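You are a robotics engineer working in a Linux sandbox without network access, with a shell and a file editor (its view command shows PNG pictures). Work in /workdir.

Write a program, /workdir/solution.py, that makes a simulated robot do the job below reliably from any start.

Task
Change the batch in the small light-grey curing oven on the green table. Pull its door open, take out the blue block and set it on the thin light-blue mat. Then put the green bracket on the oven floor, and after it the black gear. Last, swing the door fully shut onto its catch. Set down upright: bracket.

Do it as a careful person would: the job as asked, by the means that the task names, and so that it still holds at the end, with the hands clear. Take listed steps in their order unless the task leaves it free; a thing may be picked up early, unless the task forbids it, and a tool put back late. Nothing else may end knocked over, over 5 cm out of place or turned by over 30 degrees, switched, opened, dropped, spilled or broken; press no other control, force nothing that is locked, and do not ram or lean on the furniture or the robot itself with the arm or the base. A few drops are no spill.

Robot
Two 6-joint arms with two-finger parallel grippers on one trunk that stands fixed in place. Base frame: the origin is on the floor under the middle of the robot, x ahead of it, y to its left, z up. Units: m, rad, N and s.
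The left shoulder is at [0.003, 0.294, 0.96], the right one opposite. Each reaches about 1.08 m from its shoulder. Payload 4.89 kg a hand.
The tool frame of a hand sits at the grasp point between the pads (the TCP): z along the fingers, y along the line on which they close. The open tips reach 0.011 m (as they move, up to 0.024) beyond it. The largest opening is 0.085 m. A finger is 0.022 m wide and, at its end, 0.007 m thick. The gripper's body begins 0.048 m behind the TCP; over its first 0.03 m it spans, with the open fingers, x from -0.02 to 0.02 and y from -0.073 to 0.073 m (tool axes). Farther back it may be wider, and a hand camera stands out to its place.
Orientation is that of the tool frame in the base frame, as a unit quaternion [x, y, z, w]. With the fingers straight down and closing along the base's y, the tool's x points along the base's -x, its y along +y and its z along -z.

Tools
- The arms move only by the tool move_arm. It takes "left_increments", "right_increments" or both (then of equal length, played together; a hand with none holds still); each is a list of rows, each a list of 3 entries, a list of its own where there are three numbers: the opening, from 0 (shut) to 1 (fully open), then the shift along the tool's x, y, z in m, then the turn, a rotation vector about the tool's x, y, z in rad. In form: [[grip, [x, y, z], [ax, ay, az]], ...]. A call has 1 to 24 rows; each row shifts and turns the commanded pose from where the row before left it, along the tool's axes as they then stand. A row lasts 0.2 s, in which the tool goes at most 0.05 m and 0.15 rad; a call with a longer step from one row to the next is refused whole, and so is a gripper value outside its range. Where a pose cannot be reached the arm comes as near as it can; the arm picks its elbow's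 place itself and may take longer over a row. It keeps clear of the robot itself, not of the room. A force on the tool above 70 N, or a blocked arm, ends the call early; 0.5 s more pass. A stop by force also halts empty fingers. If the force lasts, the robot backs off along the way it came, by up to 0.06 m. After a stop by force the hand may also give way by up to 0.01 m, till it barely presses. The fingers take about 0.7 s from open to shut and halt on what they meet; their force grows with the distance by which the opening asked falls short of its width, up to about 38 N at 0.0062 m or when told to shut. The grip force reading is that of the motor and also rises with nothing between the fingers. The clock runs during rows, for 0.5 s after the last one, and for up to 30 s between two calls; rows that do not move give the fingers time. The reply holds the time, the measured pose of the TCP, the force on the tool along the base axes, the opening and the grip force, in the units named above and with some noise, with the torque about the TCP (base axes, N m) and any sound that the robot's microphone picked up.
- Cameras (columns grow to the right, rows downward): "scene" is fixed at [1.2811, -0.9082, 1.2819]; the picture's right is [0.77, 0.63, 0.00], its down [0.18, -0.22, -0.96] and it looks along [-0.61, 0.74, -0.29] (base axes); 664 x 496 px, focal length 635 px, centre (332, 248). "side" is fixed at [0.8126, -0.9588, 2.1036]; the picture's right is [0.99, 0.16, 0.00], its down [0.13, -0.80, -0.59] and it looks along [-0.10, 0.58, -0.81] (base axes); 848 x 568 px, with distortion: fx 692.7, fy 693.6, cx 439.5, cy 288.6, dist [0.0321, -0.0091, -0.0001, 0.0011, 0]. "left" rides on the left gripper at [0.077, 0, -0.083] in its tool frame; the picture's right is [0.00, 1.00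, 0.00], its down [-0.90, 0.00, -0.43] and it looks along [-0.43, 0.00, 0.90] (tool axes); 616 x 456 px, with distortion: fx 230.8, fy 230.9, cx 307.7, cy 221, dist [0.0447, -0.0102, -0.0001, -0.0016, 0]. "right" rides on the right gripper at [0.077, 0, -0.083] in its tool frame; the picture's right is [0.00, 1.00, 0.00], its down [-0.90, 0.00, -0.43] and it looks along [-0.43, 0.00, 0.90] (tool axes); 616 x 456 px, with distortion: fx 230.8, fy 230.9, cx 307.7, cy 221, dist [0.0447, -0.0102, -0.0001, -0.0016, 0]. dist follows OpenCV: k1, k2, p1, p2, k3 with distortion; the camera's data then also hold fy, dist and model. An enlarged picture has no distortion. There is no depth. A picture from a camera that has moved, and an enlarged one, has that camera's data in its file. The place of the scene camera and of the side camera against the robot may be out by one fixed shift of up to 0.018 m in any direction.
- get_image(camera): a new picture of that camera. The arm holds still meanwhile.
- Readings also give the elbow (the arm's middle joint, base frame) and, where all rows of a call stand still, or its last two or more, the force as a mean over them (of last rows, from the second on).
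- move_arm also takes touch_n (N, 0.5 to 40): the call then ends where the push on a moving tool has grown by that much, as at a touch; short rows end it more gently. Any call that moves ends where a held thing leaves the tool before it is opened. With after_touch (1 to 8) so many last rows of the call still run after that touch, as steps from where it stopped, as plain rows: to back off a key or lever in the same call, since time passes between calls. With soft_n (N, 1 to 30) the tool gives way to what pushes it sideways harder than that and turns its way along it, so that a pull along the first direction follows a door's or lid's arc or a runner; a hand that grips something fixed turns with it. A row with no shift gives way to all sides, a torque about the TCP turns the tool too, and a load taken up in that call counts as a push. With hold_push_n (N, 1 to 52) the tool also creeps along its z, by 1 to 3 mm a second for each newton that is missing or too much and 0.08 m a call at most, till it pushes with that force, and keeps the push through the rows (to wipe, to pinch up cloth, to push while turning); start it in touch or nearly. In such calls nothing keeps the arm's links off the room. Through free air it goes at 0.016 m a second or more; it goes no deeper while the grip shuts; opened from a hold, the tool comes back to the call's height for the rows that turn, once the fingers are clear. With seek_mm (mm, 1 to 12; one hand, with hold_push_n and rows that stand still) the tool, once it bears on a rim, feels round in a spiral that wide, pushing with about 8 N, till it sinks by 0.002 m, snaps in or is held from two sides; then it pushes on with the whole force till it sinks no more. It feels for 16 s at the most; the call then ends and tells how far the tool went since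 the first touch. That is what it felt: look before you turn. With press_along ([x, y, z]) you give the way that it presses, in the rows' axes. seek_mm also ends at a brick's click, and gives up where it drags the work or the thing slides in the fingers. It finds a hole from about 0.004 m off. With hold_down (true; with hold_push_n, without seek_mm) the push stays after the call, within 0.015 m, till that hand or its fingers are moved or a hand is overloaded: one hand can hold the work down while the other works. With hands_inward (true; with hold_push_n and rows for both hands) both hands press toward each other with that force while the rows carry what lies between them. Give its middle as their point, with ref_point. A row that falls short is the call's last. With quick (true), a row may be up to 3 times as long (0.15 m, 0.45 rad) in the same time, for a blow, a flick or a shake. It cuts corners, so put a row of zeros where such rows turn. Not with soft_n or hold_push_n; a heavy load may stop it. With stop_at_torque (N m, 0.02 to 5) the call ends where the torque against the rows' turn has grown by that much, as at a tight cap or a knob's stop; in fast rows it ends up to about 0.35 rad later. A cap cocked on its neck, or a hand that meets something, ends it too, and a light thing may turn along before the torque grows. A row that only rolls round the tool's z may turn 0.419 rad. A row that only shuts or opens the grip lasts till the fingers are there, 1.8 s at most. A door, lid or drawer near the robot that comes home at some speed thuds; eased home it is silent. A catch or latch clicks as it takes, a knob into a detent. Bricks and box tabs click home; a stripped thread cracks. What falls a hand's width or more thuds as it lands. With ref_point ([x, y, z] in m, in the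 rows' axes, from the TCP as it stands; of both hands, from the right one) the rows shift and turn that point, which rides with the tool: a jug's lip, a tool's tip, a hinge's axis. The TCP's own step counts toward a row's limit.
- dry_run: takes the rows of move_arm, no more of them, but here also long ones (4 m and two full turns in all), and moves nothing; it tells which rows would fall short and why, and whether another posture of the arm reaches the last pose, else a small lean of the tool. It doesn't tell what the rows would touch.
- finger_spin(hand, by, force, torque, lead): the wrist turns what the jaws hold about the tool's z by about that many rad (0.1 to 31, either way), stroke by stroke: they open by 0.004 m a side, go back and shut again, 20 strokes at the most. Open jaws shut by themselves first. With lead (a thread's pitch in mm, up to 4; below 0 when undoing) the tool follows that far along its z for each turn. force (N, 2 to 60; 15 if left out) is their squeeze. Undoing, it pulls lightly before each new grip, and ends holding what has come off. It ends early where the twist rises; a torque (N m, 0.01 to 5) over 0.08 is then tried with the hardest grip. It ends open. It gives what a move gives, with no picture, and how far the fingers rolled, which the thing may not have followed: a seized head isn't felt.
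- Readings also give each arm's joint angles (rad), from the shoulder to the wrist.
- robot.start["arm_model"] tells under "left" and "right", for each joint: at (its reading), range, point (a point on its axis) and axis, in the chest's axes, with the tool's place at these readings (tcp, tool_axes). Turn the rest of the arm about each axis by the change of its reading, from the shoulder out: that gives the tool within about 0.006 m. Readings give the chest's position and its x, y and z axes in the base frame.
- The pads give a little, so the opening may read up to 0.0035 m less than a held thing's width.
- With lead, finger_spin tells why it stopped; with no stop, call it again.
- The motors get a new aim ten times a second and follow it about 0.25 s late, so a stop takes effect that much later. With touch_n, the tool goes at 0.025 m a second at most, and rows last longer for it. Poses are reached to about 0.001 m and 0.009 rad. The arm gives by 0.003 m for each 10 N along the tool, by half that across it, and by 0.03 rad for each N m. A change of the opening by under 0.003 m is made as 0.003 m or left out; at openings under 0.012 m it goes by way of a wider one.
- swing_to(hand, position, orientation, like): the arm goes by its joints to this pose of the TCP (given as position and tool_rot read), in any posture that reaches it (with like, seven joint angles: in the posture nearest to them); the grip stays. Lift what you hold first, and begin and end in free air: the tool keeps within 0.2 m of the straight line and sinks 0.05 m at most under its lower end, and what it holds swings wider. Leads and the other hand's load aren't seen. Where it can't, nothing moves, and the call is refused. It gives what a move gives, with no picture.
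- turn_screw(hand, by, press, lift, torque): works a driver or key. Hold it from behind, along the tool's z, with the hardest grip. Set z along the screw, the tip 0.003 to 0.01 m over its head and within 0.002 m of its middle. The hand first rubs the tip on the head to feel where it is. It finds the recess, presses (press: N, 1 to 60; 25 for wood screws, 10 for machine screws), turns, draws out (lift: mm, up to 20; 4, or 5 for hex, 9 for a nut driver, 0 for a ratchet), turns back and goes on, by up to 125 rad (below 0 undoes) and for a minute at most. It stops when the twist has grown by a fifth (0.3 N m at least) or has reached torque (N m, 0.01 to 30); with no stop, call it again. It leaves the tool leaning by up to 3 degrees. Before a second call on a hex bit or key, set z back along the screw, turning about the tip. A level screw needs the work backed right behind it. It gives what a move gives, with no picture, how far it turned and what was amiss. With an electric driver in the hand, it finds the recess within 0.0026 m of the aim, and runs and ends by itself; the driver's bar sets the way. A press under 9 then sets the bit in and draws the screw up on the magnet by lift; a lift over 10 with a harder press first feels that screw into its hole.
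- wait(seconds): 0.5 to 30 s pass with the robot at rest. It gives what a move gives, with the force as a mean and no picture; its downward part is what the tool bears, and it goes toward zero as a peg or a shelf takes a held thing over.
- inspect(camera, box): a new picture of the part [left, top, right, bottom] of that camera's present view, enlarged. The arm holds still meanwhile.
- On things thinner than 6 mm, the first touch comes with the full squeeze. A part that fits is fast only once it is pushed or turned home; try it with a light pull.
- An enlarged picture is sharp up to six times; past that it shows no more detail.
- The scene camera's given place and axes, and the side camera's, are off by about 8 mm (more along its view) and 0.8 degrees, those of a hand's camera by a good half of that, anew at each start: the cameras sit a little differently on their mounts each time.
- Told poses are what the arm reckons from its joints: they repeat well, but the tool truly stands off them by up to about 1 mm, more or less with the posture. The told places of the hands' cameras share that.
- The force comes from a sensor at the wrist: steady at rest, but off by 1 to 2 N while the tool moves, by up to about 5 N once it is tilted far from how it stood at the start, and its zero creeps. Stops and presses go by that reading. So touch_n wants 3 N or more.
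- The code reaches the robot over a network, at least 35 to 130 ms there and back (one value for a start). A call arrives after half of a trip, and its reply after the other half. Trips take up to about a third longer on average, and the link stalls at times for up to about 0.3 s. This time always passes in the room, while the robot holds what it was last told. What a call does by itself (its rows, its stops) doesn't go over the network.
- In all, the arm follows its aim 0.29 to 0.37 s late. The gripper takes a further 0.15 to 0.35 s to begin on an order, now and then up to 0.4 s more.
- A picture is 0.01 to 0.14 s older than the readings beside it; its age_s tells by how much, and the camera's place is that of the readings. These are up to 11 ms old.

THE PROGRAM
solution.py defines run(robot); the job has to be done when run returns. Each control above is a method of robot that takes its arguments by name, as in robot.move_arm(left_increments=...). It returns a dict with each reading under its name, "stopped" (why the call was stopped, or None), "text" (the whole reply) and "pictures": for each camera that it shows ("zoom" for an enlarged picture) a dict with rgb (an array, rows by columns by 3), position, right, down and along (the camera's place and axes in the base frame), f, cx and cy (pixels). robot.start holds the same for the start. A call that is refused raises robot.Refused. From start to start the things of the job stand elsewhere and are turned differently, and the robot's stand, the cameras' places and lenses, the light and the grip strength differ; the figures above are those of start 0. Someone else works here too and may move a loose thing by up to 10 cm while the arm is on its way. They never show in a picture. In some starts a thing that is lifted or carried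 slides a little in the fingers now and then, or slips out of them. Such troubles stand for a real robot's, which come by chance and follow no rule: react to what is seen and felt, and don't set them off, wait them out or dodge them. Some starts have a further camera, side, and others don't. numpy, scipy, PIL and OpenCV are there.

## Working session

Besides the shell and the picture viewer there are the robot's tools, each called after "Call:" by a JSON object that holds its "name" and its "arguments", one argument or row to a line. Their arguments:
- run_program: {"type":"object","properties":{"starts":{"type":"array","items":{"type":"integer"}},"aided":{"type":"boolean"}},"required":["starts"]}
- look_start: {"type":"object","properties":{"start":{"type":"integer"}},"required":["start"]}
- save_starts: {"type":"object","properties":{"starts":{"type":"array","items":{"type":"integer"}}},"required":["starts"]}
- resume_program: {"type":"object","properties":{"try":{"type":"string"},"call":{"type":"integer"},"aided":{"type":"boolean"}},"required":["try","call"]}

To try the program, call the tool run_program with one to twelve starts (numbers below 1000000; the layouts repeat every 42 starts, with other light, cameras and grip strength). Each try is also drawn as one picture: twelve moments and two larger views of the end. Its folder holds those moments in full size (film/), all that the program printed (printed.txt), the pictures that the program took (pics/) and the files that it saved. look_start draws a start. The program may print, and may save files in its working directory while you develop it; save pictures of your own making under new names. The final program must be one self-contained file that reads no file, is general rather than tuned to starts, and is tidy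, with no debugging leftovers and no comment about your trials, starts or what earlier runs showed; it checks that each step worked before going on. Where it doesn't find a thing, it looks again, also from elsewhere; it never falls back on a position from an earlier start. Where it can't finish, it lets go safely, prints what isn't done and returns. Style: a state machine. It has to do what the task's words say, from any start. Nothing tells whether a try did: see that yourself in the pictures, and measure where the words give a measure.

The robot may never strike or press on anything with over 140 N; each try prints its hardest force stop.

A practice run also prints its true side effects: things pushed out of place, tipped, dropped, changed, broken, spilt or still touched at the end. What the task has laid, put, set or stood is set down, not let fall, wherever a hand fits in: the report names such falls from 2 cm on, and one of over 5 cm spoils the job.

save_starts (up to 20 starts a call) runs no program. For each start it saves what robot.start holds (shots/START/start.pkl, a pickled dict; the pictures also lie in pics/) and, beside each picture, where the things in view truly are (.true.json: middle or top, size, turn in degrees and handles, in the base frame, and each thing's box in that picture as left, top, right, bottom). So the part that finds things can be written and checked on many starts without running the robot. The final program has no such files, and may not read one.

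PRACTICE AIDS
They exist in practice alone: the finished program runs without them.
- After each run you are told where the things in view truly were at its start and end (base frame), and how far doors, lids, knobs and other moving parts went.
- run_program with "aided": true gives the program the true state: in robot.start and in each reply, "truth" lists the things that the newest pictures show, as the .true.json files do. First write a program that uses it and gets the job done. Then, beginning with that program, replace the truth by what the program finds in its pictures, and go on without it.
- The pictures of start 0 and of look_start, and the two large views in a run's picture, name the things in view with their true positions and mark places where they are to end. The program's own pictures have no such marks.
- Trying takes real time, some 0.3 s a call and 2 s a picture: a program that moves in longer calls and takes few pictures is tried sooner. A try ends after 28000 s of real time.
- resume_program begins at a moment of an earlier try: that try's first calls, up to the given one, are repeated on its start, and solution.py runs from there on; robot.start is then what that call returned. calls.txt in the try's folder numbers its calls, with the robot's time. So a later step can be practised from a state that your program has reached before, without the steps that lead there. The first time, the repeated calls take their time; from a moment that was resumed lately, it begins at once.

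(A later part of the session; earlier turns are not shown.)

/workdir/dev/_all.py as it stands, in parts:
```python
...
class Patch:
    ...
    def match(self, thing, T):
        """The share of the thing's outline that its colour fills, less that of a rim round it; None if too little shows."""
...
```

Call:
{"name": "run_program", "arguments": {
  "starts": [259,2154,264,265,266,267,268,269],
  "aided": false
}}

```text
start 259: the program ran to its end; ended at 469 s after 253 calls; force stops 0; side effects: none; picture: runs/047_start259/film.png
truly, at the start (base frame, m): curing oven door middle [0.388, -0.856, 1.049], turned to 0.0 degrees (shut 0.0, open 105.0); repair mat middle [0.296, -0.679, 0.901], turned 45.0 degrees; greasy gear middle [0.208, -0.838, 0.92], turned 111.0 degrees; strap buckle middle [0.259, -0.62, 0.909], turned 53.0 degrees
truly, at the end (base frame, m): curing oven door middle [0.388, -0.856, 1.049], turned to 0.0 degrees (shut 0.0, open 105.0); powder-coated block middle [0.33, -0.683, 0.915], turned -105.0 degrees; repair mat middle [0.296, -0.679, 0.901], turned 45.0 degrees; freshly painted bracket middle [0.505, -0.947, 0.97], turned -120.0 degrees; floor of the curing oven top [0.488, -0.969, 0.94], turned -135.0 degrees; curing oven dial middle [0.248, -0.997, 1.03], turned to -0.0 degrees (shut 0.0, open 270.0); strap buckle middle [0.259, -0.62, 0.909], turned 53.0 degrees
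truly, parts that move: curing oven door turns from 0 (shut) to 105 (open) degrees: 0 at the start, 0 to 103.2 on the way, 0 at the end; curing oven dial turns from 0 (shut) to 270 (open) degrees: -0 at the start, -0 to -0 on the way, -0 at the end; glue gun switch turns from 0 (shut) to 50 (open) degrees: -0 at the start, -0 to -0 on the way, -0 at the end; glue gun trigger slides from 0 (shut) to 3 (open) mm: -0 at the start, -0 to -0 on the way, -0 at the end; glue stick slides from 0 (shut) to 45 (open) mm: 0 at the start, 0 to 0 on the way, 0 at the end; assembly table left second drawer slides from 0 (shut) to 383 (open) mm: 0 at the start, 0 to 0 on the way, 0 at the end; assembly table left top drawer slides from 0 (shut) to 383 (open) mm: 0 at the start, 0 to 0 on the way, 0 at the end; assembly table left third drawer slides from 0 (shut) to 383 (open) mm: 0 at the start, 0 to 0 on the way, 0 at the end
Done: the block is on the mat, the bracket and the gear are in the oven, and its door is shut.

start 2154: the program ran to its end; ended at 408 s after 221 calls; force stops 0; side effects: none; picture: runs/047_start2154/film.png
truly, at the start (base frame, m): curing oven door middle [0.458, -0.927, 1.049], turned to 0.0 degrees (shut 0.0, open 105.0); repair mat middle [0.364, -0.753, 0.901], turned 45.0 degrees; freshly painted bracket middle [0.21, -0.947, 0.93], turned 11.0 degrees; greasy gear middle [-0.011, -1.063, 0.92], turned -54.0 degrees; strap buckle middle [0.326, -0.695, 0.909], turned 53.0 degrees; curing oven dial middle [0.319, -1.068, 1.03], turned to -0.0 degrees (shut 0.0, open 270.0); wooden box corner middle [0.184, -1.118, 0.935], turned -135.0 degrees; assembly table left top drawer middle [0.269, -0.948, 0.786], slid to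 0.0 (shut 0.0, open 0.383)
truly, at the end (base frame, m): curing oven door middle [0.458, -0.927, 1.049], turned to 0.0 degrees (shut 0.0, open 105.0); powder-coated block middle [0.375, -0.774, 0.915], turned -60.0 degrees; repair mat middle [0.364, -0.753, 0.901], turned 45.0 degrees; freshly painted bracket middle [0.49, -1.042, 0.97], turned 0.0 degrees; floor of the curing oven top [0.559, -1.039, 0.94], turned -135.0 degrees; greasy gear middle [0.553, -0.961, 0.96], turned -25.0 degrees; curing oven dial middle [0.319, -1.068, 1.03], turned to -0.0 degrees (shut 0.0, open 270.0); strap buckle middle [0.326, -0.695, 0.909], turned 53.0 degrees
truly, parts that move: curing oven door turns from 0 (shut) to 105 (open) degrees: 0 at the start, 0 to 102.3 on the way, 0 at the end; curing oven dial turns from 0 (shut) to 270 (open) degrees: -0 at the start, -0 to -0 on the way, -0 at the end; assembly table left top drawer slides from 0 (shut) to 383 (open) mm: 0 at the start, 0 to 0 on the way, 0 at the end; assembly table left second drawer slides from 0 (shut) to 383 (open) mm: 0 at the start, 0 to 0 on the way, 0 at the end; glue gun trigger slides from 0 (shut) to 3 (open) mm: -0 at the start, -0 to -0 on the way, -0 at the end; assembly table left third drawer slides from 0 (shut) to 383 (open) mm: 0 at the start, 0 to 0 on the way, 0 at the end; glue gun switch turns from 0 (shut) to 50 (open) degrees: -0 at the start, -0 to -0 on the way, -0 at the end; glue stick slides from 0 (shut) to 45 (open) mm: 0 at the start, 0 to 0 on the way, 0 at the end
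Done: the block is on the mat, the bracket and the gear are in the oven, and its door is shut.

start 264: the program ran to its end; ended at 340 s after 191 calls; force stops 0; side effects: none; picture: runs/047_start264/film.png
truly, at the start (base frame, m): curing oven door middle [0.458, -0.927, 1.049], turned to 0.0 degrees (shut 0.0, open 105.0); repair mat middle [0.364, -0.753, 0.901], turned 45.0 degrees; freshly painted bracket middle [0.21, -0.947, 0.93], turned 11.0 degrees; greasy gear middle [-0.011, -1.063, 0.92], turned -54.0 degrees; strap buckle middle [0.326, -0.695, 0.909], turned 53.0 degrees
truly, at the end (base frame, m): curing oven door middle [0.458, -0.927, 1.049], turned to 0.0 degrees (shut 0.0, open 105.0); powder-coated block middle [0.375, -0.772, 0.915], turned -60.0 degrees; repair mat middle [0.364, -0.753, 0.901], turned 45.0 degrees; freshly painted bracket middle [0.492, -1.04, 0.97], turned 1.0 degrees; floor of the curing oven top [0.559, -1.039, 0.94], turned -135.0 degrees; greasy gear middle [0.547, -0.953, 0.96], turned -128.0 degrees; curing oven dial middle [0.319, -1.068, 1.03], turned to -0.0 degrees (shut 0.0, open 270.0); strap buckle middle [0.326, -0.695, 0.909], turned 53.0 degrees
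truly, parts that move: curing oven door turns from 0 (shut) to 105 (open) degrees: 0 at the start, 0 to 102 on the way, 0 at the end; curing oven dial turns from 0 (shut) to 270 (open) degrees: -0 at the start, -0 to -0 on the way, -0 at the end; glue gun trigger slides from 0 (shut) to 3 (open) mm: -0 at the start, -0 to -0 on the way, -0 at the end; assembly table left top drawer slides from 0 (shut) to 383 (open) mm: 0 at the start, 0 to 0 on the way, 0 at the end; assembly table left second drawer slides from 0 (shut) to 383 (open) mm: 0 at the start, 0 to 0 on the way, 0 at the end; assembly table left third drawer slides from 0 (shut) to 383 (open) mm: 0 at the start, 0 to 0 on the way, 0 at the end; glue gun switch turns from 0 (shut) to 50 (open) degrees: -0 at the start, -0 to -0 on the way, -0 at the end; glue stick slides from 0 (shut) to 45 (open) mm: 0 at the start, 0 to 0 on the way, 0 at the end
Done: the block is on the mat, the bracket and the gear are in the oven, and its door is shut.

start 265: the program ran to its end; ended at 420 s after 238 calls; force stops 0; side effects: none; picture: runs/047_start265/film.png
truly, at the start (base frame, m): curing oven door middle [0.715, 0.034, 1.049], turned to 0.0 degrees (shut 0.0, open 105.0); repair mat middle [0.625, -0.14, 0.901], turned 33.0 degrees; freshly painted bracket middle [0.81, -0.476, 0.93], turned -10.0 degrees; greasy gear middle [0.991, -0.518, 0.92], turned 149.0 degrees; strap buckle middle [0.6, -0.074, 0.909], turned 41.0 degrees; curing oven dial middle [0.856, -0.106, 1.03], turned to -0.0 degrees (shut 0.0, open 270.0)
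truly, at the end (base frame, m): curing oven door middle [0.715, 0.034, 1.049], turned to 0.0 degrees (shut 0.0, open 105.0); powder-coated block middle [0.63, -0.14, 0.915], turned -150.0 degrees; repair mat middle [0.625, -0.14, 0.901], turned 33.0 degrees; freshly painted bracket middle [0.76, 0.136, 0.97], turned 2.0 degrees; floor of the curing oven top [0.827, 0.134, 0.94], turned -45.0 degrees; greasy gear middle [0.784, 0.056, 0.96], turned 179.0 degrees; curing oven dial middle [0.856, -0.106, 1.03], turned to -0.0 degrees (shut 0.0, open 270.0); strap buckle middle [0.6, -0.074, 0.909], turned 41.0 degrees
truly, parts that move: curing oven door turns from 0 (shut) to 105 (open) degrees: 0 at the start, 0 to 102 on the way, 0 at the end; curing oven dial turns from 0 (shut) to 270 (open) degrees: -0 at the start, -0 to -0 on the way, -0 at the end; glue gun switch turns from 0 (shut) to 50 (open) degrees: -0 at the start, -0 to -0 on the way, -0 at the end; glue gun trigger slides from 0 (shut) to 3 (open) mm: -0 at the start, -0 to -0 on the way, -0 at the end; glue stick slides from 0 (shut) to 45 (open) mm: 0 at the start, 0 to 0 on the way, 0 at the end; assembly table left top drawer slides from 0 (shut) to 383 (open) mm: 0 at the start, 0 to 0 on the way, 0 at the end; assembly table left second drawer slides from 0 (shut) to 383 (open) mm: 0 at the start, 0 to 0 on the way, 0 at the end; assembly table left third drawer slides from 0 (shut) to 383 (open) mm: 0 at the start, 0 to 0 on the way, 0 at the end
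Done: the block is on the mat, the bracket and the gear are in the oven, and its door is shut.

start 266: the program ran to its end; ended at 534 s after 292 calls; force stops 0; side effects: none; picture: runs/047_start266/film.png
truly, at the start (base frame, m): curing oven door middle [0.573, 0.812, 1.049], turned to 0.0 degrees (shut 0.0, open 105.0); powder-coated block middle [0.725, 0.902, 0.952], turned -4.0 degrees; repair mat middle [0.502, 0.615, 0.901], turned 135.0 degrees; freshly painted bracket middle [0.831, 0.251, 0.93], turned -120.0 degrees; greasy gear middle [0.6, 0.448, 0.92], turned 1.0 degrees
truly, at the end (base frame, m): curing oven door middle [0.573, 0.812, 1.049], turned to 0.0 degrees (shut 0.0, open 105.0); powder-coated block middle [0.509, 0.619, 0.915], turned 60.0 degrees; repair mat middle [0.502, 0.615, 0.901], turned 135.0 degrees; freshly painted bracket middle [0.661, 0.926, 0.97], turned 0.0 degrees; floor of the curing oven top [0.686, 0.912, 0.94], turned -45.0 degrees; greasy gear middle [0.657, 0.849, 0.96], turned -2.0 degrees; curing oven dial middle [0.714, 0.672, 1.03], turned to -0.0 degrees (shut 0.0, open 270.0); strap buckle middle [0.443, 0.578, 0.909], turned 143.0 degrees
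truly, parts that move: curing oven door turns from 0 (shut) to 105 (open) degrees: 0 at the start, 0 to 102.4 on the way, 0 at the end; curing oven dial turns from 0 (shut) to 270 (open) degrees: -0 at the start, -0 to -0 on the way, -0 at the end; glue gun switch turns from 0 (shut) to 50 (open) degrees: -0 at the start, -0 to -0 on the way, -0 at the end; glue gun trigger slides from 0 (shut) to 3 (open) mm: -0 at the start, -0 to -0 on the way, -0 at the end; glue stick slides from 0 (shut) to 45 (open) mm: 0 at the start, 0 to 0 on the way, 0 at the end; heat gun switch turns from 0 (shut) to 50 (open) degrees: -0 at the start, -0 to -0 on the way, -0 at the end; assembly table left top drawer slides from 0 (shut) to 383 (open) mm: 0 at the start, 0 to 0 on the way, 0 at the end; assembly table left second drawer slides from 0 (shut) to 383 (open) mm: 0 at the start, 0 to 0 on the way, 0 at the end
Trouble: stopped in row 4 (left hand): the held thing left the tool; the commanded pose is now the measured one
Done: the block is on the mat, the bracket and the gear are in the oven, and its door is shut.

start 267: the program ran to its end; ended at 408 s after 238 calls; force stops 0; side effects: none; picture: runs/047_start267/film.png
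truly, at the start (base frame, m): curing oven door middle [0.715, 0.034, 1.049], turned to 0.0 degrees (shut 0.0, open 105.0); repair mat middle [0.587, -0.109, 0.901], turned 58.0 degrees; freshly painted bracket middle [0.879, -0.414, 0.93], turned 175.0 degrees; floor of the curing oven top [0.827, 0.134, 0.94], turned -45.0 degrees; greasy gear middle [0.953, -0.503, 0.92], turned 154.0 degrees; strap buckle middle [0.537, -0.059, 0.909], turned 66.0 degrees; curing oven dial middle [0.856, -0.106, 1.03], turned to -0.0 degrees (shut 0.0, open 270.0)
truly, at the end (base frame, m): curing oven door middle [0.715, 0.034, 1.049], turned to 0.0 degrees (shut 0.0, open 105.0); powder-coated block middle [0.604, -0.128, 0.915], turned -165.0 degrees; repair mat middle [0.587, -0.109, 0.901], turned 58.0 degrees; freshly painted bracket middle [0.826, 0.067, 0.97], turned 90.0 degrees; floor of the curing oven top [0.827, 0.134, 0.94], turned -45.0 degrees; greasy gear middle [0.744, 0.123, 0.96], turned -143.0 degrees; curing oven dial middle [0.856, -0.106, 1.03], turned to -0.0 degrees (shut 0.0, open 270.0); strap buckle middle [0.537, -0.059, 0.909], turned 66.0 degrees
truly, parts that move: curing oven door turns from 0 (shut) to 105 (open) degrees: 0 at the start, 0 to 102.3 on the way, 0 at the end; curing oven dial turns from 0 (shut) to 270 (open) degrees: -0 at the start, -0 to -0 on the way, -0 at the end; glue gun switch turns from 0 (shut) to 50 (open) degrees: -0 at the start, -0 to -0 on the way, -0 at the end; glue gun trigger slides from 0 (shut) to 3 (open) mm: -0 at the start, -0 to -0 on the way, -0 at the end; glue stick slides from 0 (shut) to 45 (open) mm: 0 at the start, 0 to 0 on the way, 0 at the end; assembly table left top drawer slides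 from 0 (shut) to 383 (open) mm: 0 at the start, 0 to 0 on the way, 0 at the end; assembly table left second drawer slides from 0 (shut) to 383 (open) mm: 0 at the start, 0 to 0 on the way, 0 at the end; assembly table left third drawer slides from 0 (shut) to 383 (open) mm: 0 at the start, 0 to 0 on the way, 0 at the end
Done: the block is on the mat, the bracket and the gear are in the oven, and its door is shut.

start 268: the program ran to its end; ended at 374 s after 206 calls; force stops 0; side effects: none; picture: runs/047_start268/film.png
truly, at the start (base frame, m): curing oven door middle [0.432, 0.882, 1.049], turned to 0.0 degrees (shut 0.0, open 105.0); repair mat middle [0.281, 0.766, 0.901], turned 135.0 degrees; freshly painted bracket middle [0.349, 0.606, 0.93], turned 37.0 degrees; greasy gear middle [0.548, 0.66, 0.92], turned 162.0 degrees; strap buckle middle [0.222, 0.728, 0.909], turned 143.0 degrees; curing oven dial middle [0.573, 0.742, 1.03], turned to -0.0 degrees (shut 0.0, open 270.0); wooden box corner middle [0.645, 0.585, 0.935], turned -45.0 degrees
truly, at the end (base frame, m): curing oven door middle [0.432, 0.882, 1.049], turned to 0.0 degrees (shut 0.0, open 105.0); powder-coated block middle [0.313, 0.837, 0.915], turned 45.0 degrees; repair mat middle [0.281, 0.766, 0.901], turned 135.0 degrees; freshly painted bracket middle [0.477, 0.985, 0.97], turned 0.0 degrees; greasy gear middle [0.535, 0.903, 0.96], turned -154.0 degrees; curing oven dial middle [0.573, 0.742, 1.03], turned to -0.0 degrees (shut 0.0, open 270.0); strap buckle middle [0.222, 0.728, 0.909], turned 143.0 degrees
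truly, parts that move: curing oven door turns from 0 (shut) to 105 (open) degrees: 0 at the start, 0 to 101.8 on the way, 0 at the end; curing oven dial turns from 0 (shut) to 270 (open) degrees: -0 at the start, -0 to -0 on the way, -0 at the end; glue gun switch turns from 0 (shut) to 50 (open) degrees: -0 at the start, -0 to -0 on the way, -0 at the end; glue gun trigger slides from 0 (shut) to 3 (open) mm: -0 at the start, -0 to -0 on the way, -0 at the end; heat gun switch turns from 0 (shut) to 50 (open) degrees: -0 at the start, -0 to -0 on the way, -0 at the end; glue stick slides from 0 (shut) to 45 (open) mm: 0 at the start, 0 to 0 on the way, 0 at the end; assembly table left top drawer slides from 0 (shut) to 383 (open) mm: 0 at the start, 0 to 0 on the way, 0 at the end; assembly table left second drawer slides from 0 (shut) to 383 (open) mm: 0 at the start, 0 to 0 on the way, 0 at the end
Done: the block is on the mat, the bracket and the gear are in the oven, and its door is shut.

start 269: the program ran to its end; ended at 355 s after 199 calls; force stops 0; side effects: none; picture: runs/047_start269/film.png
truly, at the start (base frame, m): curing oven door middle [0.68, -0.002, 1.049], turned to 0.0 degrees (shut 0.0, open 105.0); repair mat middle [0.552, -0.142, 0.901], turned 135.0 degrees; freshly painted bracket middle [0.737, -0.314, 0.93], turned 53.0 degrees; greasy gear middle [0.844, -0.44, 0.92], turned -138.0 degrees; strap buckle middle [0.493, -0.18, 0.909], turned 143.0 degrees; curing oven dial middle [0.82, -0.142, 1.03], turned to -0.0 degrees (shut 0.0, open 270.0)
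truly, at the end (base frame, m): curing oven door middle [0.68, -0.002, 1.049], turned to 0.0 degrees (shut 0.0, open 105.0); powder-coated block middle [0.533, -0.127, 0.915], turned 30.0 degrees; repair mat middle [0.552, -0.142, 0.901], turned 135.0 degrees; freshly painted bracket middle [0.795, 0.032, 0.97], turned 90.0 degrees; greasy gear middle [0.707, 0.089, 0.96], turned -168.0 degrees; curing oven dial middle [0.82, -0.142, 1.03], turned to -0.0 degrees (shut 0.0, open 270.0); strap buckle middle [0.493, -0.18, 0.909], turned 143.0 degrees
truly, parts that move: curing oven door turns from 0 (shut) to 105 (open) degrees: 0 at the start, 0 to 102.2 on the way, 0 at the end; curing oven dial turns from 0 (shut) to 270 (open) degrees: -0 at the start, -0 to -0 on the way, -0 at the end; assembly table left top drawer slides from 0 (shut) to 383 (open) mm: 0 at the start, 0 to 0 on the way, 0 at the end; assembly table left second drawer slides from 0 (shut) to 383 (open) mm: 0 at the start, 0 to 0 on the way, 0 at the end; glue gun trigger slides from 0 (shut) to 3 (open) mm: -0 at the start, -0 to -0 on the way, -0 at the end; assembly table left third drawer slides from 0 (shut) to 383 (open) mm: 0 at the start, 0 to 0 on the way, 0 at the end; glue gun switch turns from 0 (shut) to 50 (open) degrees: -0 at the start, -0 to -0 on the way, -0 at the end; glue stick slides from 0 (shut) to 45 (open) mm: 0 at the start, 0 to 0 on the way, 0 at the end
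Done: the block is on the mat, the bracket and the gear are in the oven, and its door is shut.
```

```bash
cd /workdir; cat > dev/ends.py <<'EOF'
import sys,glob,re
from PIL import Image, ImageDraw
# last pictures the program took: review (2 inside + 2 of the block), door views, final view
rows=[]
for d in sys.argv[1:]:
    fs=sorted(glob.glob(f'/workdir/runs/{d}/pics/*.png'),key=lambda f:int(re.match(r'\d+',f.split('/')[-1]).group()))
    rows.append([(d,f) for f in (fs[-7],fs[-6],fs[-5],fs[-1])])
W=Image.new('RGB',(4*400,len(rows)*296))
for j,r in enumerate(rows):
    for k,(d,f) in enumerate(r):
        im=Image.open(f).convert('RGB').resize((400,296)).point(lambda v:255*(v/255)**0.7);ImageDraw.Draw(im).text((4,4),d+' '+f.split('/')[-1],fill='yellow');W.paste(im,(400*k,296*j))
W.save('/workdir/dev/m1.png')
EOF
python3 dev/ends.py 047_start259 038_start263 047_start268 047_start266
```

```text
(no output)
```

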